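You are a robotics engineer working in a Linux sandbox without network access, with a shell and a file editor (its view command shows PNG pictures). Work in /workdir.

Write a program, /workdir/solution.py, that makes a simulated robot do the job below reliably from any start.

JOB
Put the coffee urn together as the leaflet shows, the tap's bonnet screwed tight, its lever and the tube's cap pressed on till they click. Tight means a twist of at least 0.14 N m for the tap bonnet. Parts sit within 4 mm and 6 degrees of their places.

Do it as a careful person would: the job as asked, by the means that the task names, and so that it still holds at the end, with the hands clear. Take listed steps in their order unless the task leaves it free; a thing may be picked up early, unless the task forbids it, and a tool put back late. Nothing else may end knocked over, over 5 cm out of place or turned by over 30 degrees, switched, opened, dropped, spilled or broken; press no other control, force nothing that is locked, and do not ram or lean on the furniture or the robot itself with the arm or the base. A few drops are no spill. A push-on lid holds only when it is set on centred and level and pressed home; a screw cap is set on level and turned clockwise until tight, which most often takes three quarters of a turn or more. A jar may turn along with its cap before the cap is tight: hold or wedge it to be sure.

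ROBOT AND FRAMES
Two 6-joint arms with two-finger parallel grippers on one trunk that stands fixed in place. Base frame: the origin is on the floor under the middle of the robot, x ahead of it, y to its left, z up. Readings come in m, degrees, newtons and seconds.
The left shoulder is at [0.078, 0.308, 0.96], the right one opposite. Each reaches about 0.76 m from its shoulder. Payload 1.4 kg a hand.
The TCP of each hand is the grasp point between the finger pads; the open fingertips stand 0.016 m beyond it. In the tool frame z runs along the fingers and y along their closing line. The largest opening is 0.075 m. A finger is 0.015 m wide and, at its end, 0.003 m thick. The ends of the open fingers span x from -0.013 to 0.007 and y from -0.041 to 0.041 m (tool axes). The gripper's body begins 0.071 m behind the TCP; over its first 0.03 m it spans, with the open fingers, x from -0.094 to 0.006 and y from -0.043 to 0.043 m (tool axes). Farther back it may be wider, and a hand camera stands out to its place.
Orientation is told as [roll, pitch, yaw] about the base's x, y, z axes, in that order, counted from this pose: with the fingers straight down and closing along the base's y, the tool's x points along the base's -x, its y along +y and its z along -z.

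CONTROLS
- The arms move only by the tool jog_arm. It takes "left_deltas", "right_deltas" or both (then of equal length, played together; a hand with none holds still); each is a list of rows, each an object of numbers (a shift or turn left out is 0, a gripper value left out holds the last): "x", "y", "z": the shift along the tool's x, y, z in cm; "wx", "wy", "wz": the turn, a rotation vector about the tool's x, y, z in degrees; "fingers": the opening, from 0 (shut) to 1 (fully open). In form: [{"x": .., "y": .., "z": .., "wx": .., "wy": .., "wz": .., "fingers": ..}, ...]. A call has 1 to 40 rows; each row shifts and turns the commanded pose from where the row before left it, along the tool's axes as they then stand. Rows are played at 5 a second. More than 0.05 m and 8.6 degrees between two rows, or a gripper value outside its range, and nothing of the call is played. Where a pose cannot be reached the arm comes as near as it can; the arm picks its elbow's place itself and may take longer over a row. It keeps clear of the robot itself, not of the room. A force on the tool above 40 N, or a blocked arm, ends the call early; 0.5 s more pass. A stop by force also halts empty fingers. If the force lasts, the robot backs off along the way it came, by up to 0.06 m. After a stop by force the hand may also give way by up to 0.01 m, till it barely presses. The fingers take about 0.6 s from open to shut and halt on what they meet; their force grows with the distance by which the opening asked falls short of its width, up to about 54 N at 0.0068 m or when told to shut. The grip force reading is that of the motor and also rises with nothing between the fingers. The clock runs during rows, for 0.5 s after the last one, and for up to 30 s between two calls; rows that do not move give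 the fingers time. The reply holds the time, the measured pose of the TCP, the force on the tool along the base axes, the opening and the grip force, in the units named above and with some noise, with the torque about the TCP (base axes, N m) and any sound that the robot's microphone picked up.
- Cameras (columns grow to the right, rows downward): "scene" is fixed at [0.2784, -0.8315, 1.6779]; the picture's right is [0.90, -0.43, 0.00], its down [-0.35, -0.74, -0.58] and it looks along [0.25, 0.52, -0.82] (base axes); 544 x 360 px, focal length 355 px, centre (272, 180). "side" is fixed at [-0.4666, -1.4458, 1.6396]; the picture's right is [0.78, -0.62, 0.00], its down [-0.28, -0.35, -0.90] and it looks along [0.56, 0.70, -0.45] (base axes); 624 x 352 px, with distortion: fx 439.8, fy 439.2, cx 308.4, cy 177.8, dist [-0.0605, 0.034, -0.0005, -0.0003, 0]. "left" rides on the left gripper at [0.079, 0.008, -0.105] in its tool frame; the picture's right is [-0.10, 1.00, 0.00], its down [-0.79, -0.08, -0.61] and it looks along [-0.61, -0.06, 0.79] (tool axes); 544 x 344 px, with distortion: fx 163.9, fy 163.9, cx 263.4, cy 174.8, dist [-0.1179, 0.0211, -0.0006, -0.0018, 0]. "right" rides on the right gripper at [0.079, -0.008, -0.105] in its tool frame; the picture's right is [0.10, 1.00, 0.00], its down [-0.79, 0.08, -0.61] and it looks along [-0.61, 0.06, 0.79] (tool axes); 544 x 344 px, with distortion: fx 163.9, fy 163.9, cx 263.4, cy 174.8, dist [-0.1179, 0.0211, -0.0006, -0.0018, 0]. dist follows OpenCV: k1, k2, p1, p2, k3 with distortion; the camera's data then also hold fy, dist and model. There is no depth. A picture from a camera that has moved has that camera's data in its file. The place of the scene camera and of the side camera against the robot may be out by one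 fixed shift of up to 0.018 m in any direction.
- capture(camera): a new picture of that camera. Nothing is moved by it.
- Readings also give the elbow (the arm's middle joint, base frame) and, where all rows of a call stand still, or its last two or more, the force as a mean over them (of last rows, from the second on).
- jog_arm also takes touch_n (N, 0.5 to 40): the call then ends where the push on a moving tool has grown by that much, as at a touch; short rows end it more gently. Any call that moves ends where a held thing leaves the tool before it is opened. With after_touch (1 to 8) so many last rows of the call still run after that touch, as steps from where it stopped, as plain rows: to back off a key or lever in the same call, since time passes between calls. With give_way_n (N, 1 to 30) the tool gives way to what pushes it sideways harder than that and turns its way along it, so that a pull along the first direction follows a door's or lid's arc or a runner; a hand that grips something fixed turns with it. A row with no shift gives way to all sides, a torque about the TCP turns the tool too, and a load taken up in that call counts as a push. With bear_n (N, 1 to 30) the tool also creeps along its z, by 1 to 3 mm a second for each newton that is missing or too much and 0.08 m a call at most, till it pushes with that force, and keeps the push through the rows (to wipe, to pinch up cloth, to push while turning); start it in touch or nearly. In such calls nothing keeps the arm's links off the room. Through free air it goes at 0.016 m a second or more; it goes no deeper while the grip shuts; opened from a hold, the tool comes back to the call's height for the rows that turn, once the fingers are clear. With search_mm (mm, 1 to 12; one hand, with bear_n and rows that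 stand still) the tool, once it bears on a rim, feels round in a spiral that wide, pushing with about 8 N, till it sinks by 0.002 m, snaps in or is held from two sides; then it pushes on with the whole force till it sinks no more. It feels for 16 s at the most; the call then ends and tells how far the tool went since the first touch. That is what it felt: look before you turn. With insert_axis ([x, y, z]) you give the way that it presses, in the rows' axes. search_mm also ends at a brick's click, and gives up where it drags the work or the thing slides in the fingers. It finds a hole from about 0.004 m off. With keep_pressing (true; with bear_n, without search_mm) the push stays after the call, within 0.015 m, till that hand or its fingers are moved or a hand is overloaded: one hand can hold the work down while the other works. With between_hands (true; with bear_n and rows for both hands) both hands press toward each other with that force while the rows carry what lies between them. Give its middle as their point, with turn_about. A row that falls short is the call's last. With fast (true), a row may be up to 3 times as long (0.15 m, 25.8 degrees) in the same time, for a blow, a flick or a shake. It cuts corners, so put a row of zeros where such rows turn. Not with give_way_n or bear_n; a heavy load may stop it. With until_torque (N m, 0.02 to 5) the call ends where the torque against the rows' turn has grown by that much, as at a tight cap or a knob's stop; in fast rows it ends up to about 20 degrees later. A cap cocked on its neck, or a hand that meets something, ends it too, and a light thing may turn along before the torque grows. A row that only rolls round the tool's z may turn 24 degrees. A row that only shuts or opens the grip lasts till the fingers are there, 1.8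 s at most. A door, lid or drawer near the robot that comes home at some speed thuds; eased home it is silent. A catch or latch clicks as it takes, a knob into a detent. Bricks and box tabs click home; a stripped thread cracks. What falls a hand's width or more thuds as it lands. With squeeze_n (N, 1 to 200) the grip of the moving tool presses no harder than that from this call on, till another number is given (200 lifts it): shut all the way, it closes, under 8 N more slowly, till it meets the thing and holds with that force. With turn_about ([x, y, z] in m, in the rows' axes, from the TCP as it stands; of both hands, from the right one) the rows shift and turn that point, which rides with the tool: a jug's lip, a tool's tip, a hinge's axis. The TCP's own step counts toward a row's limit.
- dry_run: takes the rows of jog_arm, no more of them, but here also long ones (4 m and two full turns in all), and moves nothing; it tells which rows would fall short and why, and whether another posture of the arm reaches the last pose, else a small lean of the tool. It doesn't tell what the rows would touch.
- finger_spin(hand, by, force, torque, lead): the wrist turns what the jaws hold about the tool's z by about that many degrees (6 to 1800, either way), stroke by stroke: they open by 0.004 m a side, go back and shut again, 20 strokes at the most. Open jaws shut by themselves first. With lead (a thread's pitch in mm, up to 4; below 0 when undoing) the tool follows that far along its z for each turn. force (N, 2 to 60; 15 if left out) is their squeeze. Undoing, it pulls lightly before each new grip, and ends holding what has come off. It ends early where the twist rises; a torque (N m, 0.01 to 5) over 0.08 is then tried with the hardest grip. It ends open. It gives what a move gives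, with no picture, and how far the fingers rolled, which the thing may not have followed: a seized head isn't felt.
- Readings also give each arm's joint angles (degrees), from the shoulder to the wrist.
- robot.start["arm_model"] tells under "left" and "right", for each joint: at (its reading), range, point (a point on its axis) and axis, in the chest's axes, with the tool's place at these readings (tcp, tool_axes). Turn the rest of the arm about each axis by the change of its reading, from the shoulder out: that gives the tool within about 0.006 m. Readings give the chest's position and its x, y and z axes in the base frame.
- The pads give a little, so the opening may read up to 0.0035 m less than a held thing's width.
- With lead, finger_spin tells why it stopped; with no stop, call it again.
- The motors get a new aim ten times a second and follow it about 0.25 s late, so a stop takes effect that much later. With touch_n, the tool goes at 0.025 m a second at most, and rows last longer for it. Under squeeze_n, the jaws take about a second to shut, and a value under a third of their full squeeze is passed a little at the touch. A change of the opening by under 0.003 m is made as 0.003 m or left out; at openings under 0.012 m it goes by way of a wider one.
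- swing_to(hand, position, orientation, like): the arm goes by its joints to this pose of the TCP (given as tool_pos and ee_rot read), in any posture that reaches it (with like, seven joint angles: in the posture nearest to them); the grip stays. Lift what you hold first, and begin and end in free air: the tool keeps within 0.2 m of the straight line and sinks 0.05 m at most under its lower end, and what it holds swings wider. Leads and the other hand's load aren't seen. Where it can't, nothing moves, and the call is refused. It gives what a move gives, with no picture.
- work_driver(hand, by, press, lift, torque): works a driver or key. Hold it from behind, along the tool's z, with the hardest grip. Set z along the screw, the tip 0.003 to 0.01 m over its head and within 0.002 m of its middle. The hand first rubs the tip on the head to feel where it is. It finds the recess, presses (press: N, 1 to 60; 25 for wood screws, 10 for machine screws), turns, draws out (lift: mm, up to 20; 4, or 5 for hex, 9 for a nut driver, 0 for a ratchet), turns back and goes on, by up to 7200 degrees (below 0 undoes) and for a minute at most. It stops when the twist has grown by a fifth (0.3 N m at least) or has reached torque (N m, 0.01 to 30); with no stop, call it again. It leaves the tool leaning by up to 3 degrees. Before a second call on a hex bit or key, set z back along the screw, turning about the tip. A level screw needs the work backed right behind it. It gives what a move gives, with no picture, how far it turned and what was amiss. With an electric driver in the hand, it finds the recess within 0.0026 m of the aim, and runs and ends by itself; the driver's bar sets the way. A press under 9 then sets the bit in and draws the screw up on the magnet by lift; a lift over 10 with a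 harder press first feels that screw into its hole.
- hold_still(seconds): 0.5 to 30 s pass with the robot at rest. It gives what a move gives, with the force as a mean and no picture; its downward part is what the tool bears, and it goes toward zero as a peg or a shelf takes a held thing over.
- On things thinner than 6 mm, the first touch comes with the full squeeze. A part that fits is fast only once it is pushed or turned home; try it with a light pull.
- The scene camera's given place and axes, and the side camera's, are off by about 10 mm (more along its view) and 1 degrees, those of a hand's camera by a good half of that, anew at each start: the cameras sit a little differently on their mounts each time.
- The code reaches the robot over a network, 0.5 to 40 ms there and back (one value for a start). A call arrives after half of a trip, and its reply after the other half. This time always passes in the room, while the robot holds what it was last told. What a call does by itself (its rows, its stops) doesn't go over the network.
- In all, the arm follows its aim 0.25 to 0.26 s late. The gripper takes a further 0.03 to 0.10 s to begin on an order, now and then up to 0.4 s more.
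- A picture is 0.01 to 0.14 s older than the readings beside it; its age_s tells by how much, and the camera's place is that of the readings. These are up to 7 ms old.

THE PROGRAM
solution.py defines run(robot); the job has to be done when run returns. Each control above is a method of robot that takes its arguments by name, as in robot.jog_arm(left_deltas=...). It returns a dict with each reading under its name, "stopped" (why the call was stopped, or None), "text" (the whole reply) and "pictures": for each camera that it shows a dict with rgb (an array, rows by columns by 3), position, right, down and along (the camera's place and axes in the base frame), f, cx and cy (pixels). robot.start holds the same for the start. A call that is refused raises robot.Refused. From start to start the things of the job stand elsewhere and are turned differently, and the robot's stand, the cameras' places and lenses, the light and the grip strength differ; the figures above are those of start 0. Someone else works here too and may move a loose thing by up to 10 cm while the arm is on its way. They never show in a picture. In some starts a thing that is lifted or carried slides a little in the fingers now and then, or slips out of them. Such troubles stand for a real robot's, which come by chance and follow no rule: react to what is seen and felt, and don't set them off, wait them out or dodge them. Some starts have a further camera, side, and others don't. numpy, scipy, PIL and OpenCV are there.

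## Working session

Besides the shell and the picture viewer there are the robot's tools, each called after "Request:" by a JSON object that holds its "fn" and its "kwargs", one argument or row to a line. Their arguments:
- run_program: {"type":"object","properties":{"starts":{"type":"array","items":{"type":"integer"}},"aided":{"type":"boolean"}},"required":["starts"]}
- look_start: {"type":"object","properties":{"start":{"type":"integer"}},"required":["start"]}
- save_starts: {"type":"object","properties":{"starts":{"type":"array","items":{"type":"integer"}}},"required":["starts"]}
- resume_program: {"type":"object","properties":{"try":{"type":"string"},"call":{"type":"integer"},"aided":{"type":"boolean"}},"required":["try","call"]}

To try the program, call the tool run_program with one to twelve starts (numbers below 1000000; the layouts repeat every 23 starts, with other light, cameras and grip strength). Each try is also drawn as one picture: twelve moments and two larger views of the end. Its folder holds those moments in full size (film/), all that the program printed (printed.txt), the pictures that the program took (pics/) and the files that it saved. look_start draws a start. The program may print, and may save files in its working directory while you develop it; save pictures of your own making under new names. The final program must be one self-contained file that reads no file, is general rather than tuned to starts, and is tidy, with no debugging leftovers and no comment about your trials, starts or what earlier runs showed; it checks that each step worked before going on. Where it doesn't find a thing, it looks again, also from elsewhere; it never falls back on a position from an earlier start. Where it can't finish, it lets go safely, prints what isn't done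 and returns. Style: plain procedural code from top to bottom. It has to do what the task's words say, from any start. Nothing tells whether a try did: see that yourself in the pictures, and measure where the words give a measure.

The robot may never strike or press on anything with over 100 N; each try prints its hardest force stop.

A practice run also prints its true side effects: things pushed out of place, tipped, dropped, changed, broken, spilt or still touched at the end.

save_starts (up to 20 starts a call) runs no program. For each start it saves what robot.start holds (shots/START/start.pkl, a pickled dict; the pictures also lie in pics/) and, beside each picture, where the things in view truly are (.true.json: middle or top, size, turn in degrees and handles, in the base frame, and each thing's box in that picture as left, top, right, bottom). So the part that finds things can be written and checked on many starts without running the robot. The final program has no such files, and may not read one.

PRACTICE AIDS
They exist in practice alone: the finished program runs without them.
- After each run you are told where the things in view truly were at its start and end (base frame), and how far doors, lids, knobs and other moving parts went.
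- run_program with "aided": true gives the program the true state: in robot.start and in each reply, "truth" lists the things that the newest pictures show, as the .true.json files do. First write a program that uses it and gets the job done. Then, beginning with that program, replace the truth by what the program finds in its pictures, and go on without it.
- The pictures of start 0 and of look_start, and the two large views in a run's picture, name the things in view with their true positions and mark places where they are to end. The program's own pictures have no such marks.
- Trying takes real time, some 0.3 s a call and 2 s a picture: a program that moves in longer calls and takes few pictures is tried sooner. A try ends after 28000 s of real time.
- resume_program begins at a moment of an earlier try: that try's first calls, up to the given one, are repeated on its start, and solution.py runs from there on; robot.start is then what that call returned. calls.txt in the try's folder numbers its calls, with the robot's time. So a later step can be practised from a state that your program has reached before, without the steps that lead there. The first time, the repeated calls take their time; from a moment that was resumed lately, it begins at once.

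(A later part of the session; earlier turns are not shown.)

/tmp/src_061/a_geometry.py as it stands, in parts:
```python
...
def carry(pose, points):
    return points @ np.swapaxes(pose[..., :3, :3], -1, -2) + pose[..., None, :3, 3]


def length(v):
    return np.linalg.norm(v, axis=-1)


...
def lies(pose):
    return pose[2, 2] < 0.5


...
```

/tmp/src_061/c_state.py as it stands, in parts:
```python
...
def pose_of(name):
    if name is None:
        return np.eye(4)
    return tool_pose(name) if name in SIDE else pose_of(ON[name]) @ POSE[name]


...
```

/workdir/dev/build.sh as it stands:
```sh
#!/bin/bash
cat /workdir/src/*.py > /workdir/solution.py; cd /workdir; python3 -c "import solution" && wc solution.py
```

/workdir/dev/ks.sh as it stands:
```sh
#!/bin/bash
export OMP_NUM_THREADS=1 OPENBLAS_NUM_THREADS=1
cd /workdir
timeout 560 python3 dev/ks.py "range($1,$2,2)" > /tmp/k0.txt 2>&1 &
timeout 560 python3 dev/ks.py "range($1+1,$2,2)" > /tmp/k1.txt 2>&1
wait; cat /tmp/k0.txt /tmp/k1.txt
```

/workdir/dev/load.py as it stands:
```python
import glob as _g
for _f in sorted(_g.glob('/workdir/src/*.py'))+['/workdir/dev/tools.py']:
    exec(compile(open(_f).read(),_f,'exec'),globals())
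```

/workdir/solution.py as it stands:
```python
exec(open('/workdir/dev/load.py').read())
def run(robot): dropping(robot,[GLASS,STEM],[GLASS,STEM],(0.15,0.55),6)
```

View /workdir/pics/a.png

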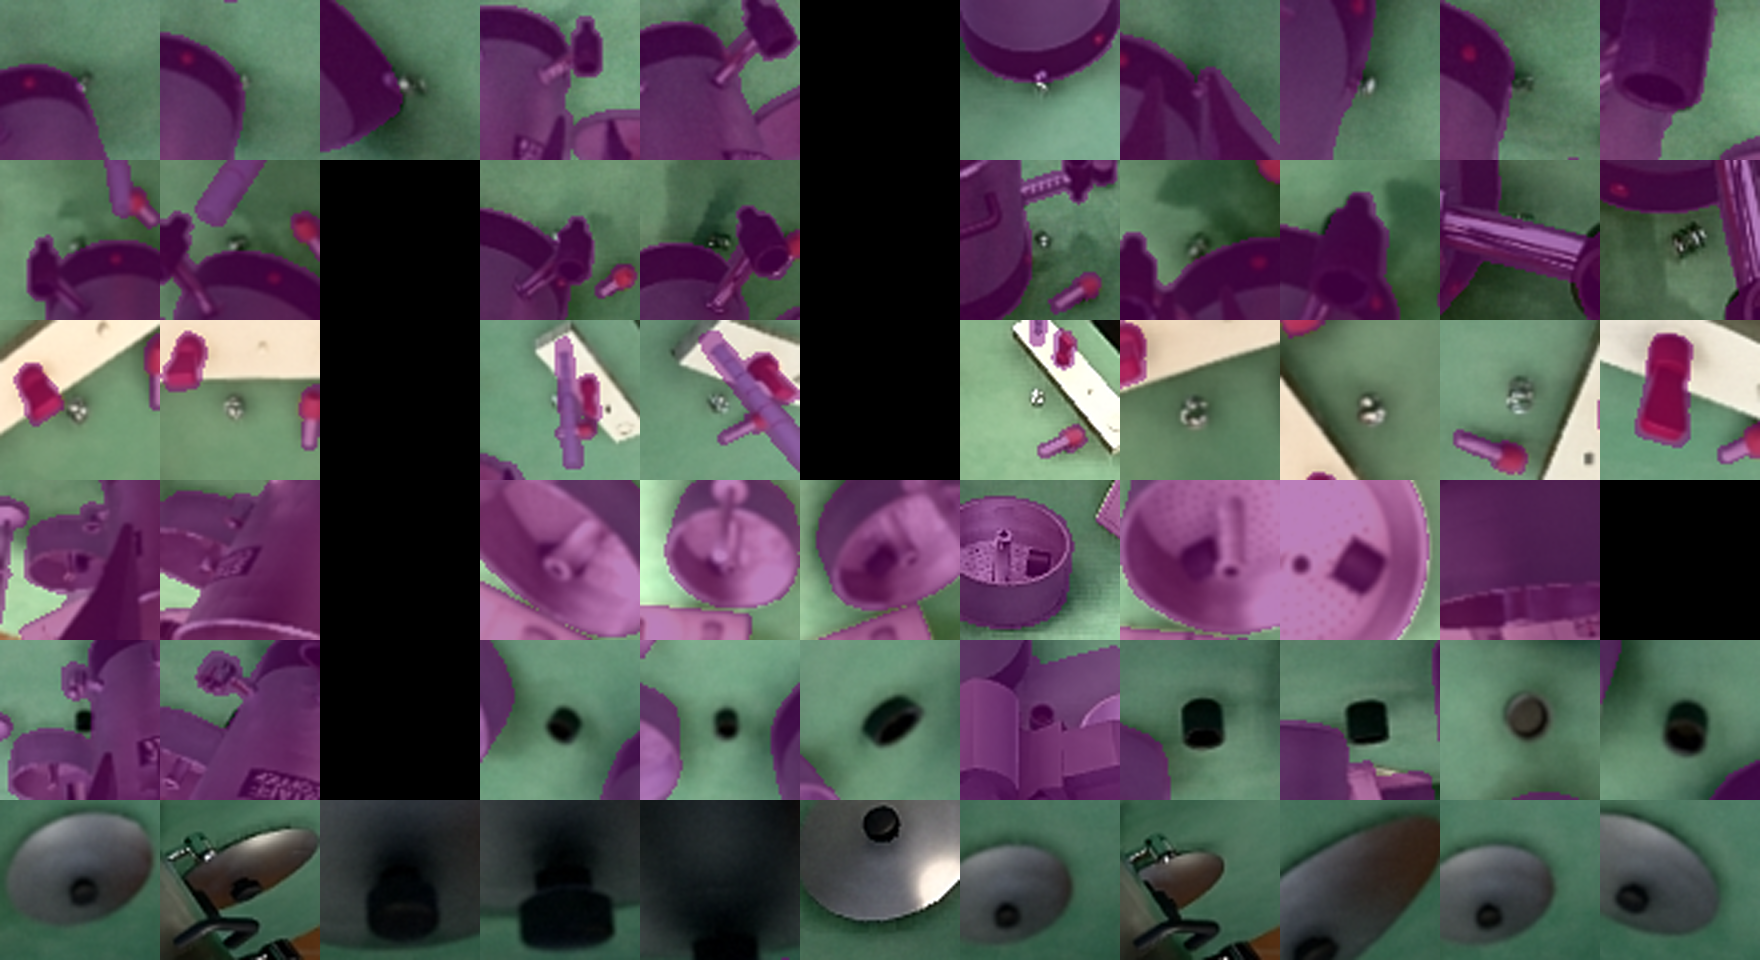

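```bash
cd /workdir && cat > /tmp/pv.py <<'E'
_settle=settle
def settle(name,pose,pictures):
    r=_settle(name,pose,pictures); t=np.array(c['truth']['centre']); m=np.array([[0,0,HEIGHT[name]/2]])
    print('%.0f>%.0f %.2f%s |'%(1000*length(carry(pose,m)[0]-t),1000*length(carry(pose_of(name),m)[0]-t),r,'L' if lies(pose) else ''),end=' '); return r
E
OMP_NUM_THREADS=1 python3 dev/rb.py cap_060_start407_330,cap_060_start407_330,lid_048_start5_662 0 1 /tmp/pv.py 2>&1 | cut -c1-500
```

```text
39>33 0.91 | 39>33 0.73 | 4>4 0.74L | 5>4 0.67L | 4>5 0.80L | 3>4 0.65L | 39>33 0.74 | 39>33 0.73 | 4>4 0.75L | 6>5 0.69L | 4>4 0.96 | 6>5 0.81L | 4>4 0.96 | cap_060_start407_330 ok 4mm from last 0.04 from urn 0.16 z 0.012 tilt 180 14s
39>33 0.91 | 39>33 0.87 | 5>3 0.74L | 4>4 0.67L | 4>4 0.77L | 4>5 0.81L | 39>33 0.91 | 39>33 0.72 | 4>4 0.62L | 3>4 0.61L | 3>4 0.96 | 6>5 0.77L | 3>4 0.96 | cap_060_start407_330 ok 4mm from last 0.04 from urn 0.16 z 0.012 tilt 180 14s
56>58 0.25 | 56>58 0.25 | 55>58 0.25 | 3>2 0.63 | 72>65 0.25 | 67>61 0.25 | 57>58 0.23 | 52>55 0.27 | 63>58 0.24 | 5>3 0.60 | 56>58 0.25 | 3>2 0.63 | 57>59 0.26 | 2>2 0.63 | 46>53 0.25 | 47>55 0.25 | 54>56 0.27 | 59>58 0.27 | 48>53 0.27 | 46>49 0.28 | lid_048_start5_662 MISS 56mm from last 0.06 from urn 0.31 z 0.024 tilt 0 20s
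```

```bash
cd /workdir && cat src/h_put.py src/e_motion.py | cut -c1-200
```

```text
# ---------------------------------------------------------------- putting in

# Where a part ends, in the urn's axes; how far above that it meets its guide, and how far above it is let go or worked home (mm).
SEATS = {PLUNGER: (TAP @ shift(z=0.078), 36, 2), SPRING: (TAP @ shift(z=0.097), 35, 18), BONNET: (TAP @ shift(z=0.1025), 29.5, 5),
         LEVER: (TAP @ shift(z=0.1205), 11.5, 4), GLASS: (GAUGE @ shift(z=0.083), 164, 8), CAP: (GAUGE @ shift(z=0.238), 21, 7),
         STEM: (shift(z=0.05), 15, 2), BASKET: (shift(z=0.162), 80, 5), SPREADER: (shift(z=0.224), 16, 3), LID: (shift(z=0.251), 12, -1)}
ON_TAP = (PLUNGER, SPRING, BONNET, LEVER)
FASTENED = (BONNET, LEVER, CAP)
THREAD, TWIST = 0.002, 0.28   # the bonnet's pitch (m); twice the twist that it needs (N m), as the joints' friction blurs the reading
# Where a part is offered, try after try: ahead of the hand and to its left (mm). A part that bears on a rim creeps ahead.
OFFERS = np.array([(-0.5, 0), (-2, 0), (1, 0), (-0.5, 1.5), (-0.5, -1.5), (-3.5, 0)])


def ease_of_putting(hand, name, holds):
    """For holds given as the tool's pose in the axes of the seat."""
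    seat, mouth, free = SEATS[name]
    way = [pose_of(URN) @ seat @ shift(z=up / 1000) @ holds for up in np.linspace(free, mouth + 20, int(mouth / 40) + 2)]
    return ease(hand, np.stack(way + [backed(way[0], 0.045)], -3), room({name: None}), GRIPS[name][1] / 1000 + 0.012)


def ease_by_spin(hand):
    """For the part in the hand, turned on its seat by each of the HEADINGS."""
    name = HELD[hand]
    merit = ease_of_putting(hand, name, turn("z", HEADINGS) @ inverse(POSE[name]))
    return np.where((name != LEVER) | (HEADINGS % 180 == 0), merit, -1)


def best_hold(hand, name, place=None):
    """The hold with which the hand best takes the part and, if it can, puts it in; how well it can do both, and each alone.
    With a place, the part is thought to rest there, turned as suits best."""
    pose = pose_of(name) if place is None else place
    holds = all_holds(name, pose)
    taking, putting = ease_of_taking(hand, name, pose, holds), ease_of_putting(hand, name, holds)
    if name == BONNET:
        putting = np.minimum(putting, (putting > 1).sum(1, keepdims=True) / 8)
    if name == LEVER:   # its paddle is wider than its hub, and turns if a finger meets it
        putting[np.abs(holds[..., 1, 1]) > 0.7] = -1
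    putting = np.maximum(putting, np.roll(putting, len(HEADINGS) // 2, 1)) if name == LEVER and place is None else putting.max(1, keepdims=True)
    merit = varied(np.minimum(taking, putting) + 0.1 * (taking + putting) - 0.005 * np.abs(bearing(-holds[..., 2, [2, 0]]) - 30))
    hold = holds.reshape(-1, 4, 4)[(merit if merit.max() > 0.3 else varied(taking)).argmax()]
    return dict(hold=hold, both=merit.max(), taking=taking.max(), putting=putting.max())


def over_seat(name, spin, up):
    """The tool's pose that holds the part so many mm over its seat."""
    return pose_of(URN) @ SEATS[name][0] @ turn("z", spin) @ shift(z=up / 1000) @ inverse(POSE[name])


def off_seat(name):
    """How far the part's axis passes beside the mouth of its guide, how far the part is above its seat (mm), and its tilt (degrees)."""
    seat, mouth, _ = SEATS[name]
    axis, foot = (inverse(seat) @ relative(URN, name)[0])[:3, 2:].T * [[1], [1000]]
    return length(foot[:2] + (mouth - foot[2]) * axis[:2]), foot[2], np.degrees(np.arccos(min(axis[2], 1)))


def seated(name):
    beside, above, tilt = off_seat(name)
    return beside < 4 and abs(above) < 3.5 and tilt < 2.5


def press_home(hand, clicks):
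    """Press down harder and harder, taking out any push to the side, till there is one more click; then ease off."""
    start, ordered, idle, push = angles(hand), read_tool(hand), reading(hand, "ft_force"), -8 * UP
    for _ in range(9):
        target = pushing(hand, start, push)
        stopped, ordered = jog(hand, rows_along([ordered, target]) + [{}] * 2)["stopped"], target
        felt = reading(hand, "ft_force") - idle
        if stopped or NOW["clicks"] > clicks or felt[2] > 28:
            break
        push = push + [0.7 * felt[0], 0.7 * felt[1], -5]
    if not stopped:
        jog(hand, rows_along([ordered, read_tool(hand)]) + [{}])
    return NOW["clicks"] > clicks


def orbit(hand, name, degrees, drop=0.0, **options):
    """Swing the hand round the thing's upright axis; gives the degrees that it went, and why it stopped."""
    start, count = tool_pose(hand), int(abs(degrees) / 8) + 1
    axis = shift(*pose_of(name)[:3, 3])
    poses = [as_read(hand, axis @ turn("z", degrees * k / count) @ shift(z=-drop * k / count) @ inverse(axis) @ start) for k in range(1, count + 1)]
    reply = jog(hand, rows_along([read_tool(hand)] + poses) + [{}], **options)
    return wrap(bearing((tool_pose(hand) @ inverse(start))[:, 0]) - degrees / 2) + degrees / 2, reply["stopped"]


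def free_stroke(hand, spin):
    """How far the hand can swing round the seat either way from this spin: at ease, unless that makes the stroke very short."""
    merit = np.roll(ease_by_spin(hand), -int(spin / 10))
    for least in (0.6 * abs(merit.max()), 0.6, 0.4):
        first, last = (way * np.argmin(np.r_[side > least, False]) for way, side in ((10, merit[1:10]), (-10, merit[:-10:-1])))
        if first - last >= 40:
            break
    return first, last


def screw_tight(hand, spin):
    """Turn the bonnet clockwise, stroke by stroke, till the twist stops the hand twice running.
    If that comes too soon, the bonnet sits cocked and is turned off again."""
    first, last = free_stroke(hand, spin)
    at, total, stops, undoing = 0.0, 0.0, 0, False
    while first != last and -60 < total < 1800 and stops < 5:
        went, stopped = orbit(hand, BONNET, last - at, THREAD * (at - last) / 360, until_torque=2 * TWIST if undoing else TWIST)
        at, total = at + went, total - went
        stops = (stops + 1 if abs(went) < 30 else 1) if stopped else 0
        if stops == 2 and not undoing:
            if total > 800:
                return True
            first, last, undoing = last, first, True
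        set_fingers(hand, gape(BONNET))
        at += orbit(hand, BONNET, first - at)[0]
        slide(hand, over_seat(BONNET, spin + at, max(0, 5.7 - 1000 * THREAD * total / 360)))
        set_fingers(hand, 0, squeeze_n=30)
    return False


def watch(hand):
    """Look at the part in the hand and at the urn. A wide part hides the urn from that hand, so the other one looks too."""
    name = HELD[hand]
    shares = look(hand, name, URN)
    if name in WIDE:
        shares[URN] = np.fmax(shares[URN], look(OTHER[hand], URN, name)[URN])
    return shares


def offer(hand, spin, aside, level):
    """Line the part up, so many mm over its seat, and lower it. True if it has gone into its guide."""
    name, shares = HELD[hand], []
    free = SEATS[name][2]
    aside = shift(*carry(turn("z", bearing(tool_pose(hand)[:, 1]) - 90), np.r_[aside, 0][None] / 1000)[0])
    for up in (12, 7, 4):
        check_hold(hand)
        shares.append(watch(hand))
        if ease_by_spin(hand)[HEADINGS == spin] < -0.6:
            return False
        glide(hand, aside @ over_seat(name, spin, level + up))
    if all(share[URN] < ABSENT for share in shares):
        lose(URN)
    if shares[-1][name] < ABSENT:
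        return False
    glide(hand, aside @ over_seat(name, spin, level + 2.5))
    glide(hand, aside @ over_seat(name, spin, max(free, level - 7)), 0.003)
    for up in [*np.arange(level - 45, free + 15, -45), free]:
        lower(hand, aside @ over_seat(name, spin, up))
        check_hold(hand)
        absent = watch(hand)[name] < ABSENT and name != PLUNGER   # the plunger hardly shows in its dark bore
        beside, above, tilt = off_seat(name)
        if absent or beside > 4 or tilt > 6 or above > up + 4:
            return False
    return True


def leave_on_seat(hand, spin):
    """Let go of the part. If it is loose and shows from outside, see that it stays."""
    name = HELD[hand]
    let_go(hand, URN)
    believe(name, SEATS[name][0] @ turn("z", spin), doubt(2, 2, 2, 0) if name == LID else doubt(0.7, 0.7, 0.7, 2 * (name == LEVER)), URN)
    gone = look(hand, URN, name)[name] < ABSENT and name in (PLUNGER, GLASS, LID)
    gone = gone and not sight(hand, name, (pose_of(name) @ shift(z=GRIPS[name][0] / 1000))[:3, 3], angles(hand), ABSENT)
    if name == LID:
        look(OTHER[hand], URN, LID)
    if gone or name == LID and not seated(LID):
        hand_over(name, None)
        lose(name)


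def put_in(hand):
    """Fit the part in the hand to the urn. False if it does not go in as it is held."""
    name, merit = HELD[hand], varied(ease_by_spin(hand))
    spin, (seat, mouth, _) = HEADINGS[merit.argmax()], SEATS[name]
    if merit.max() < 0:
        return False
    park(OTHER[hand], 45)
    point, level = np.r_[(pose_of(URN) @ seat)[:2, 3], TABLE + (0.14 if name in ON_TAP else 0.26)], mouth
    if name not in WIDE and not sight(hand, URN, point, aim(hand, over_seat(name, spin, level + 20)), SEEN):
        lose(URN)
    travel(hand, aim(hand, over_seat(name, spin, level + 20)))
    if name in WIDE and not sight(OTHER[hand], URN, point, angles(OTHER[hand]), SEEN):
        lose(URN)
    for aside in OFFERS * (2 if name == LID else 1):
        clicks = NOW["clicks"]
        done = offer(hand, spin, aside, level) or name in (LEVER, CAP) and NOW["clicks"] > clicks
        if done and name in FASTENED:
            done = screw_tight(hand, spin) if name == BONNET else press_home(hand, clicks)
            add_doubt(URN, doubt(2, 0, 0, 2))
        if done:
            leave_on_seat(hand, spin)
            return True
        add_doubt(URN, doubt(1, 0, 0, 1))
        beside, above, _ = off_seat(name)
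        level = mouth - 30 if above < mouth - 40 and beside < 6 else mouth
        glide(hand, shift(z=(level + 20 - above) / 1000) @ tool_pose(hand), 0.006)
    glide(hand, shift(z=(mouth - level) / 1000) @ tool_pose(hand), 0.006)
    return False


# ---------------------------------------------------------------- keeping clear

def solids_of(poses, more=()):
    """The solids of these things, as the inverses of their poses and their sizes."""
    solids = [(pose @ s["at"], s["size"]) for name, pose in poses.items() for s in SHAPES[name]]
    solids += [(s["at"], s["size"]) for s in more]
    return inverse(np.array([s[0] for s in solids])), np.array([s[1] for s in solids])


def distances(solids, points, most=0.1):
    """From each point to the nearest solid; negative inside."""
    back, size = solids
    flat = points.reshape(-1, 3)
    low, high = flat.min(0), flat.max(0)
    centres = -np.einsum("sji,sj->si", back[:, :3, :3], back[:, :3, 3])
    near = length(centres - np.clip(centres, low, high)) < length(size[:, :3]) + most
    back, size = back[near].astype(np.float32), size[near].astype(np.float32)[..., None]
    x, y, z = (np.abs(back[:, k, :3] @ flat.T.astype(np.float32) + back[:, k, 3:]) for k in range(3))
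    r = np.sqrt(x * x + y * y)
    side = np.maximum(np.maximum(x - size[:, 0], y - size[:, 1]), np.maximum(r - size[:, 3], size[:, 4] - r))
    z -= size[:, 2]
    gap = np.sqrt(np.maximum(side, 0) ** 2 + np.maximum(z, 0) ** 2) + np.minimum(np.maximum(side, z), 0)
    return gap.min(0, initial=most).reshape(points.shape[:-1])


def skin(solid):
    """Points all over a solid."""
    hx, hy, hz, radius, _ = solid["size"]
    around = np.linspace(0, 2 * np.pi, max(6, int(min(radius, 0.1) * 360)), endpoint=False)
    ring = [(radius * np.cos(a), radius * np.sin(a)) for a in around] if radius < 1 else [(i * hx, j * hy) for i in (-1, 1) for j in (-1, 1)]
    levels = np.linspace(-hz, hz, int(hz / 0.012) + 2) if hz > 0.003 else [-hz]
    return carry(solid["at"], np.array([(x, y, z) for x, y in ring for z in levels]))


SKINS = {name: np.concatenate([skin(solid) for solid in SHAPES[name]]) for name in SHAPES}
HEIGHT = {name: SKINS[name][:, 2].max() for name in SHAPES}


def placed_things():
    return {name: pose_of(name) for name in SHAPES if name in POSE and name not in HELD.values()}


def arm_balls(hand, q, tool_balls):
    """Centres and radii of the balls of an arm, from the forearm on, at joint angles q."""
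    frames = links(hand, q)[1:3] + (true_tool(hand, q),)
    groups = ARM_BALLS[1:] + [tool_balls]
    return np.concatenate([carry(f, g[:, :3]) for f, g in zip(frames, groups)], -2), np.concatenate([g[:, 3] for g in groups])


def tool_balls(hand, width=None, load=True):
    balls = hand_balls(opening(hand) if width is None else width)
    if load and hand in HELD:
        balls = np.r_[balls, np.pad(carry(POSE[HELD[hand]], SKINS[HELD[hand]]), ((0, 0), (0, 1)))]
    return balls


def arm_solids(hand, q):
    """An arm as a few solids, for the other arm to keep clear of."""
    upper, fore, wrist, tool = links(hand, q)
    return [tube(50, -50, 310, at=upper), tube(45, 0, 285, at=fore @ shift(z=0.06) @ turn("y", 90)), block(65, 38, -38, 80, at=wrist @ shift(0.03)),
            block(52, 60, -170, -45, at=tool @ shift(-0.044)), block(20, 50, -45, 16, at=tool @ shift(-0.012)), block(50, 25, -135, -85, at=tool @ shift(0.055))]


def room(changes=(), arm=None):
    """All that has to be kept clear of: the things (some perhaps elsewhere, or None for away), the table, the trunk and an arm."""
    poses = {name: pose for name, pose in dict(placed_things(), **dict(changes)).items() if pose is not None}
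    return solids_of(poses, SURROUNDINGS + (arm_solids(arm, angles(arm)) if arm else []))


def clearance(hand, q, solids, balls):
    """How far the arm stays from the solids and from its own upper arm, for each set of joint angles."""
    q = np.atleast_2d(q)
    result = np.full(len(q), -1.0)
    ahead = (turn("z", SIDE[hand] * q[:, 0]) @ shift(*-shoulder(hand)) @ links(hand, q)[2])[:, 0, 3]
    usable = np.flatnonzero((slack(q) > 0) & (ahead > 0.08))
    for part in np.array_split(usable, len(usable) // 40 + 1) if len(usable) else ():
        centres, radii = arm_balls(hand, q[part], balls)
        result[part] = (distances(solids, centres) - radii).min(1)
        own = carry(inverse(links(hand, q[part])[0]), centres[:, 9:])
        own[..., 2] -= np.clip(own[..., 2], -0.05, UPPER_ARM)
        result[part] = np.minimum(result[part], (length(own) - radii[9:]).min(1) - 0.06)
    return result


def between(a, b, step=1.5):
    return np.linspace(a, b, int(np.abs(b - a).max() / step) + 2)


def route(hand, start, goal, solids, balls, margin):
    """Waypoints in joint space from start to goal that keep the margin, or None (two trees grown toward each other)."""
    at_ends = clearance(hand, np.array([start, goal]), solids, balls)

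    def free_share(a, b):
        line = between(a, b)
        need = np.minimum(margin, np.min([gap - 0.002 + 0.0006 * np.abs(line - end).max(1) for gap, end in zip(at_ends, (start, goal))], 0))
        for k in range(0, len(line), 20):
            bad = np.flatnonzero(clearance(hand, line[k:k + 20], solids, balls) < need[k:k + 20])
            if len(bad):
                return max(0, k + bad[0] - 2) / (len(line) - 1)
        return 1.0

    def grow(tree, toward):
        nearest = int(np.argmin([length(node - toward) for node, _ in tree]))
        share = free_share(tree[nearest][0], toward)
        if share > 0:
            tree.append((tree[nearest][0] + share * (toward - tree[nearest][0]), nearest))
        return share

    def branch(tree):
        nodes, k = [], len(tree) - 1
        while k is not None:
            nodes.append(tree[k][0])
            k = tree[k][1]
        return nodes

    trees = [[(start, None)], [(goal, None)]]
    if grow(trees[0], goal) == 1:
        return [goal]
    for attempt in range(600):
        mine, theirs = trees[attempt % 2], trees[1 - attempt % 2]
        near = start + RANDOM.uniform() * (goal - start) if attempt % 4 < 2 else mine[RANDOM.integers(len(mine))][0]
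        sample = np.clip(near + RANDOM.normal([0, -8, -4, 0, 0, 0], [12, 16, 16, 16, 10, 14]) * (1 + attempt / 200), LOW + 3, HIGH - 3)
        if grow(mine, sample) > 0 and grow(theirs, mine[-1][0]) == 1:
            break
    else:
        return None
    path = branch(trees[0])[::-1] + branch(trees[1])[1:]
    for _ in range(25):
        i, j = np.sort(RANDOM.uniform(0, len(path) - 1, 2))
        a, b = (path[int(k)] + k % 1 * (path[int(k) + 1] - path[int(k)]) for k in (i, j))
        if int(i) < int(j) and free_share(a, b) == 1:
            path = path[:int(i) + 1] + [a, b] + path[int(j) + 1:]
    kept = [start]
    for node, after in zip(path[1:], path[2:]):
        if free_share(kept[-1], after) < 1:
            kept.append(node)
    return kept[1:] + [goal]


# ---------------------------------------------------------------- moving

def rows_along(poses):
    steps = []
    for a, b in zip(poses, poses[1:]):
        way = apart(a, b)
        count = int(max(length(way[:3]) / 0.048, np.degrees(length(way[3:])) / 8.4)) + 1
        steps += [apart(a @ nudge(way * k / count), a @ nudge(way * (k + 1) / count)) for k in range(count)]
    return [dict(zip(("x", "y", "z", "wx", "wy", "wz"), map(float, np.r_[100 * s[:3], np.degrees(s[3:])]))) for s in steps]


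def jog(hand, rows, **options):
    """Play the rows; the reply of the last call."""
    for k in range(0, len(rows), 40):
        reply = call("jog_arm", **{f"{hand}_deltas": rows[k:k + 40]}, **options)
        if reply["stopped"]:
            break
    return reply


def follow(hand, waypoints, pace=1.0):
    """Go through waypoints in joint space, starting and ending gently."""
    q = np.concatenate([between(a, b, 0.25) for a, b in zip([angles(hand)] + waypoints, waypoints)])
    tools = links(hand, q)[3]
    moved = np.diff(tools, axis=0)
    cost = np.maximum(length(moved[:, :3, 3]) / 0.04, np.linalg.norm(moved[:, :3, :3], axis=(1, 2)) / 0.185) / pace
    cost = np.r_[0, np.cumsum(cost)]
    marks = np.r_[0, np.linspace(0.4, cost[-1] - 0.4, int(cost[-1]) + 2), cost[-1]] if cost[-1] > 1 else np.array([0, 0.5, 1]) * cost[-1]
    q = np.stack([np.interp(marks, cost, column) for column in q.T], 1)
    return jog(hand, rows_along(links(hand, q)[3]) + [{}])


def travel(hand, goal, margin=0.02):
    """Take the arm round everything to these joint angles."""
    solids, balls = room(arm=OTHER[hand]), tool_balls(hand)
    if clearance(hand, goal, solids, balls)[0] < 0:
        raise Trouble(f"the {hand} arm has no room where it is to go")
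    for _ in range(3):
        if np.abs(angles(hand) - goal).max() < 1.5:
            return
        path = route(hand, angles(hand), goal, solids, balls, margin) or route(hand, angles(hand), goal, solids, balls, margin / 2)
        if path is None:
            raise Trouble(f"the {hand} arm finds no free way")
        reply = follow(hand, path, 0.7 if hand in HELD else 1.0)
        if reply["stopped"]:
            raise Trouble(f"the {hand} arm was stopped: {reply['stopped']}")


def slide(hand, goal, step=0.02, degrees=5, rest=1, **options):
    """Take the true tool straight to a pose."""
    start, way = tool_pose(hand), apart(tool_pose(hand), goal)
    count = int(max(length(way[:3]) / step, np.degrees(length(way[3:])) / degrees)) + 1
    poses = [as_read(hand, start @ nudge(way * k / count)) for k in range(1, count + 1)]
    return jog(hand, rows_along([read_tool(hand)] + poses) + [{}] * rest, **options)


def glide(hand, goal, step=0.02):
    """Slide through what should be free air."""
    reply = slide(hand, goal, step)
    if reply["stopped"]:
        raise Trouble(f"the {hand} hand was stopped: {reply['stopped']}")


def lower(hand, goal):
    """Take the tool gently down to a pose, or as far as it goes."""
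    left = np.inf
    for _ in range(4):
        slide(hand, goal, 0.004, touch_n=6)
        before, left = left, (tool_pose(hand) - goal)[2, 3]
        if left < 0.0015 or before - left < 0.001:
            break


def pushing(hand, q, force):
    """The pose to order so that the soft arm, standing at q, pushes with this force (base axes)."""
    tips = links(hand, q + 0.01 * np.eye(7, 6))[3][:, :3] @ [0, 0, 0.01, 1]
    torques = (tips[:6] - tips[6]) @ force / np.radians(0.01)
    return links(hand, np.clip(q + np.degrees(torques / STIFFNESS), LOW, HIGH))[3]


def tow(hand, tools, lift):
    """Take the tool through these poses against a steady load, lifting with this force. Make up for how far it trails,
    and ease off at the end."""
    ordered = pushing(hand, angles(hand), lift * UP)
    if jog(hand, rows_along([read_tool(hand), ordered]) + [{}])["stopped"]:
        return
    for part in np.array_split(tools, 3) + [tools[-1:]]:
        poses = [read_tool(hand)] + [as_read(hand, tool) for tool in part]
        ordered = ordered @ inverse(poses[0]) @ poses[-1]
        if jog(hand, rows_along(poses) + [{}])["stopped"]:
            return
    jog(hand, rows_along([ordered, read_tool(hand)]) + [{}])


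def set_fingers(hand, width, **options):
    return jog(hand, [{"fingers": float(np.clip(width / OPEN, 0, 1))}], **options)
```

```bash
cd /workdir && timeout 570 dev/ks.sh 0 23 2>&1 | tail -5 | cut -c1-250
```

```text
17 ok 569s sim 12s cpu R:cap20 (down 0.52 -0.38) R:bask30 (down 0.64 -0.40) R:urn44 (handle 0.56 -0.12 -56) R:urn71 (handle 0.52 -0.07 -112) R:urn57 (handle 0.53 -0.05 -150) L:plun30 L:spri30 R:bonn45 .........L:leve52 R:tube55 R:cap40 R:stem35 R:bas
The urn is put together.
19 ok 578s sim 8s cpu L:bonn10 (down 0.44 0.08) R:stem25 (down 0.50 -0.30) L:urn69 (handle 0.57 -0.05 91) L:plun30 L:spri30 L:bonn40 .............................L:leve35 L:tube55 R:cap35 R:stem40 R:bask52 R:plat45 L:lid57
The urn is put together.
21 ok 480s sim 6s cpu R:urn60 (tap 0.54 -0.07 167) L:plun30 L:spri30 L:bonn45 ..............L:leve45 R:tube50 R:cap45 R:stem35 R:bask45 R:plat35 L:lid55
```

```bash
cd /workdir && cat dev/ks.sh; cat /tmp/ks_* 2>/dev/null | awk '$2=="ok"{n++} END{print n}'; ls -t /tmp/ks* | head -4; cat src/i_urn.py | cut -c1-200; sed -n 1,20p src/a_geometry.py
```

```text
#!/bin/bash
export OMP_NUM_THREADS=1 OPENBLAS_NUM_THREADS=1
cd /workdir
timeout 560 python3 dev/ks.py "range($1,$2,2)" > /tmp/k0.txt 2>&1 &
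timeout 560 python3 dev/ks.py "range($1+1,$2,2)" > /tmp/k1.txt 2>&1
wait; cat /tmp/k0.txt /tmp/k1.txt
46
/tmp/ks_all.txt


# ---------------------------------------------------------------- bringing the urn within reach
#
# Held by its tap or a handle, the urn slides like a trailer: it rolls toward the hand and turns about a point beyond its axis.

# The places to hold it by: where, the width there (m), the hand's headings and its pitches.
URN_GRIPS = [(TAP @ shift(z=0.098), 0.0306, range(135, 226, 15), range(20, 71, 10))] + [
    (shift(0, 0.122 * side, 0.2158) @ turn("x", -side * lean), 0.012, (0, 180), range(-20, 61, 20)) for side in (-1, 1) for lean in (20, 45, 70)]
URN_BULK = np.array([(0, 0, 20, 95), (125, 0, 80, 15), (165, 0, 70, 25), (0, -110, 215, 35), (0, 110, 215, 35)]) / 1000
WORK_ROOM = np.array([(0, 0, 20, 105), (165, 0, 50, 50), (190, 0, 150, 75), (0, -110, 215, 45), (0, 110, 215, 45)]) / 1000
HAND_BULK = np.array([(-5, 0, -25, 25), (-50, 0, -88, 52), (-44, 0, -150, 40), (75, 0, -110, 30)]) / 1000
# How far from the shoulder a part's seat may lie for easy work, and how far round the urn (degrees).
HANDY = {PLUNGER: (0.55, 85), SPRING: (0.55, 85), BONNET: (0.53, 72), LEVER: (0.55, 85), GLASS: (0.6, 110), CAP: (0.56, 110),
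         STEM: (0.58, 180), BASKET: (0.57, 180), SPREADER: (0.56, 180), LID: (0.6, 180)}


def urn_as_built():
    return {name: pose_of(name) for name in POSE if URN in (name, ON.get(name))}


def urn_holds():
    """The holds that keep the hand clear of the urn itself, with the pose of the point that it turns about, and the width."""
    own, result = solids_of(urn_as_built()), []
    for place, width, headings, pitches in URN_GRIPS:
        balls, pivot = hand_balls(width + 0.016), turn("z", bearing(place[:2, 3])) @ shift(-0.08 ** 2 / length(place[:2, 3]))
        holds = place @ pointing(*np.reshape(np.meshgrid(headings, pitches), (2, -1))) @ shift(0.002, 0, -0.004)
        gaps = (distances(own, carry(pose_of(URN) @ holds, balls[:, :3])) - balls[:, 3]).min(1)
        result += [(hold, pivot, width) for hold in holds[gaps > 0.004]]
    return map(np.array, zip(*result))


def awkwardness(poses, parts, fussy):
    """What it costs, counted in strokes, to fit these parts with the urn at each pose; the first part may be fussy."""
    total = 100 * np.maximum(0.09 - on_table(poses[:, :3, 3]), 0)
    for name in [name for name in parts if name in POSE]:
        seats, costs = (poses @ SEATS[name][0])[:, :2, 3], []
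        far, round_ = HANDY[name] - fussy * (name == parts[0]) * np.array([0.025, 18])
        fetch = {hand: length(pose_of(name)[:2, 3] - shoulder(hand)[:2]) for hand in SIDE}
        for hand in SIDE:
            reach = length(seats - shoulder(hand)[:2])
            behind = np.abs(wrap(bearing(seats - poses[:, :2, 3]) - bearing(shoulder(hand) - poses[:, :3, 3]))) - round_
            handed = fetch[hand] > max(0.64, min(fetch.values()))
            costs.append((np.maximum(np.abs(reach - far + 0.13) - 0.13, 0) / 0.025) ** 2 + (np.maximum(behind, 0) / 15) ** 2
                         + handed * (20 if name in ON_BOARD or fussy and name == parts[0] else 6 if name == LID else 2))
        total = total + np.min(costs, 0)
    return total


def can_follow(hand, tools, solids):
    """Which rows of tool poses the arm can pass through, with room to back off at both ends."""
    q = aim(hand, backed(tools[:, [0, -1]], 0.045))
    able = (slack(aim(hand, tools)) > 8).all(1) & (slack(q) > 5).all(1)
    able[able] = (clearance(hand, q[able].reshape(-1, 6), solids, HAND_BULK).reshape(-1, 2) > 0.005).all(1)
    return able


def plan_strokes(cost_at, stuck):
    """The cheapest of many random series of strokes: for each the hand, the hold, its width and the urn's poses; and the things in their way."""
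    holds, pivots, widths = urn_holds()
    things = [name for name in placed_things() if name not in urn_as_built()]
    loose = np.array([name in GRIPS and ON[name] is None and name not in stuck for name in things])
    prices, fixed = np.where(loose, 2.0, 1000.0), solids_of({name: pose_of(name) for name in np.array(things)[~loose]}, SURROUNDINGS)

    def gaps(poses, balls):
        points = carry(poses, balls[:, :3])
        return np.stack([(distances(solids_of({name: pose_of(name)}), points, 0.17) - balls[:, 3]).min(-1) for name in things], -1)

    start, count, steps = pose_of(URN)[None], 30000, 8
    ends, costs, blocked, series = start, np.zeros(1), np.zeros((1, len(things)), bool), [[]]
    best, least = (cost_at(start)[0], [], blocked[0]), np.minimum(gaps(start, URN_BULK) - 0.001, 0.012)
    for _ in range(3):
        before, k, hands = RANDOM.integers(len(ends), size=count), RANDOM.integers(len(holds), size=count), RANDOM.choice(list(SIDE), count)
        turns = np.linspace(*RANDOM.normal(0, 9, (2, count)), steps, axis=1)
        pulls, yaws = RANDOM.uniform(0, 0.03, (count, 1)), np.cumsum(turns, 1)
        x, y = (np.cumsum(pulls * f(np.radians(yaws - turns / 2)), 1) for f in (np.cos, np.sin))
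        paths = (ends[before] @ pivots[k])[:, None] @ standing(*np.pad([x, y, yaws], ((0, 0), (0, 0), (1, 0))), 0) @ inverse(pivots[k])[:, None]
        tools, keep = paths @ holds[k, None], np.zeros(count, bool)
        for hand in SIDE:
            keep[hands == hand] = can_follow(hand, tools[hands == hand], fixed)
        if not keep.any():
            break
        before, k, hands, paths, tools = before[keep], k[keep], hands[keep], paths[keep], tools[keep]
        swept, pulled = gaps(paths[:, 1:], URN_BULK), np.cumsum(length(np.diff(tools[..., :3, 3], axis=1)), 1)
        blocked = blocked[before] | (swept < least).any(1) | (gaps(tools, HAND_BULK) < 0.012).any(1)
        risk = (np.maximum(least + 0.003 + 0.25 * pulled[..., None] - swept, 0) * ~(blocked & loose)[:, None]).max((1, 2))
        costs = costs[before] + 1 + pulled[:, -1] + (risk / 0.02) ** 2
        series = [series[b] + [(hand, holds[i], widths[i], path)] for b, hand, i, path in zip(before, hands, k, paths)]
        at_last = blocked | (gaps(paths[:, -1], WORK_ROOM) < 0.012)
        spent, cramped = costs + blocked @ prices, (at_last & ~blocked) @ prices
        totals = spent + cramped + cost_at(paths[:, -1])
        if totals.min() < best[0]:
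            best = totals.min(), series[totals.argmin()], at_last[totals.argmin()]
        keep = np.argsort(totals - np.maximum(cramped - 30, 0) + 50 * (spent + 1 > best[0]))[:300]
        ends, costs, blocked, series = paths[keep, -1], costs[keep], blocked[keep], [series[i] for i in keep]
    return best[1], [name for name, hit in zip(things, best[2]) if hit]


def haul(hand, hold, width, path):
    """Slide the urn through these poses. Held high up, it is lifted a little, or it would tip before it slides."""
    path = inverse(pose_of(URN)) @ path
    approach(hand, URN, hold, width + 0.016)
    set_fingers(hand, 0, squeeze_n=50)
    if abs(opening(hand) - width) < 0.005:
        start, tool = pose_of(URN), tool_pose(hand)
        path = [a @ nudge(share * apart(a, b)) for a, b in zip(path, path[1:]) for share in (1 / 3, 2 / 3, 1)]
        tow(hand, start @ np.array(path) @ inverse(start) @ tool, 9 if hold[2, 3] > 0.15 else 2)
        POSE[URN] = upright(tool_pose(hand) @ inverse(tool) @ start)
    ASTRAY.add(URN)
    set_fingers(hand, width + 0.016)
    slide(hand, backed(tool_pose(hand), 0.06))
    take_stock()


def move_urn(cost_at, stuck):
    """Slide and turn the urn to a pose of low cost, and first move what is in its way, unless that is stuck."""
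    for _ in range(12):
        strokes, in_the_way = plan_strokes(cost_at, stuck)
        if not strokes:
            return
        if in_the_way:
            balls = [(path, URN_BULK) for _, _, _, path in strokes] + [(path @ hold, HAND_BULK) for _, hold, _, path in strokes]
            balls += [(strokes[-1][3][-1:], WORK_ROOM)]
            balls = [np.r_[point, ball[3]] for poses, group in balls for points in carry(poses, group[:, :3]) for point, ball in zip(points, group)]
            if in_the_way[0] not in GRIPS or not sure(in_the_way[0]) or not set_aside(in_the_way[0], keep_off=balls):
                stuck.append(in_the_way[0])
        else:
            haul(*strokes[0])


def bring_urn_near(parts, fussy=0):
    move_urn(lambda poses: awkwardness(poses, parts, fussy), [])


def ways_to_take(name, away):
    """For a few holds on a part that would be free with these things away: the balls that the arm fills."""
    holds, ways = all_holds(name, pose_of(name)).reshape(-1, 4, 4), []
    for hand in SIDE:
        merit = ease_of_taking(hand, name, pose_of(name), holds, away)
        for hold in RANDOM.permutation(holds[merit > max(0.5, 0.7 * merit.max())])[:6]:
            ways.append(np.column_stack(arm_balls(hand, aim(hand, pose_of(name) @ hold), HAND_BULK)))
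    return np.array(ways)


def crowding(poses, ways):
    """What it costs that the urn, at each pose, stands too close to all these ways of the arm."""
    gaps = distances(solids_of(urn_as_built()), carry((pose_of(URN) @ inverse(poses))[:, None], ways[..., :3])) - ways[..., 3]
    return 600 * np.maximum(0.025 - gaps.min(2).max(1), 0)


def make_room(parts):
    """Move something that keeps the hands from the first of these parts: a loose thing near it, or else the urn. False if that is no help."""
    name = parts[0]
    loose = [other for other in GRIPS if other != name and sure(other) and ON[other] is None]
    loose.sort(key=lambda other: length(relative(name, other)[0][:3, 3]))
    for k, other in enumerate(loose):
        ways = ways_to_take(name, loose[:k + 1])
        if len(ways):
            if set_aside(other, keep_off=ways[0]):
                return True
            break
    for away in ([], loose):
        ways = ways_to_take(name, away + list(urn_as_built()))
        if len(ways):
            move_urn(lambda poses: awkwardness(poses, parts, 0) + crowding(poses, ways), [name])
            return True
    return False
"""Put the coffee urn together as the leaflet shows.

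Poses are 4 x 4 matrices in the base frame (m), angles are in degrees, and the shapes of the things are given in mm.
"""
import cv2
import numpy as np
from scipy.ndimage import maximum_filter
from scipy.spatial import ConvexHull
from scipy.spatial.transform import Rotation

TABLE = 0.74
SIDE = {"left": 1, "right": -1}
OTHER = {"left": "right", "right": "left"}
UP = np.array([0.0, 0.0, 1.0])
OPEN = 0.075
RANDOM = np.random.default_rng(1)


# ---------------------------------------------------------------- poses
```

```bash
cd /workdir && cat /tmp/k0.txt /tmp/k1.txt | awk '$2=="ok"{n++} END{print n}'; LC_ALL=C dev/build.sh; python3 -m pyflakes solution.py 2>&1 | head; cp solution.py /tmp/cand_062.py
```

```text
23
  2016  13489 100406 solution.py
python3.13: No module named pyflakes
```

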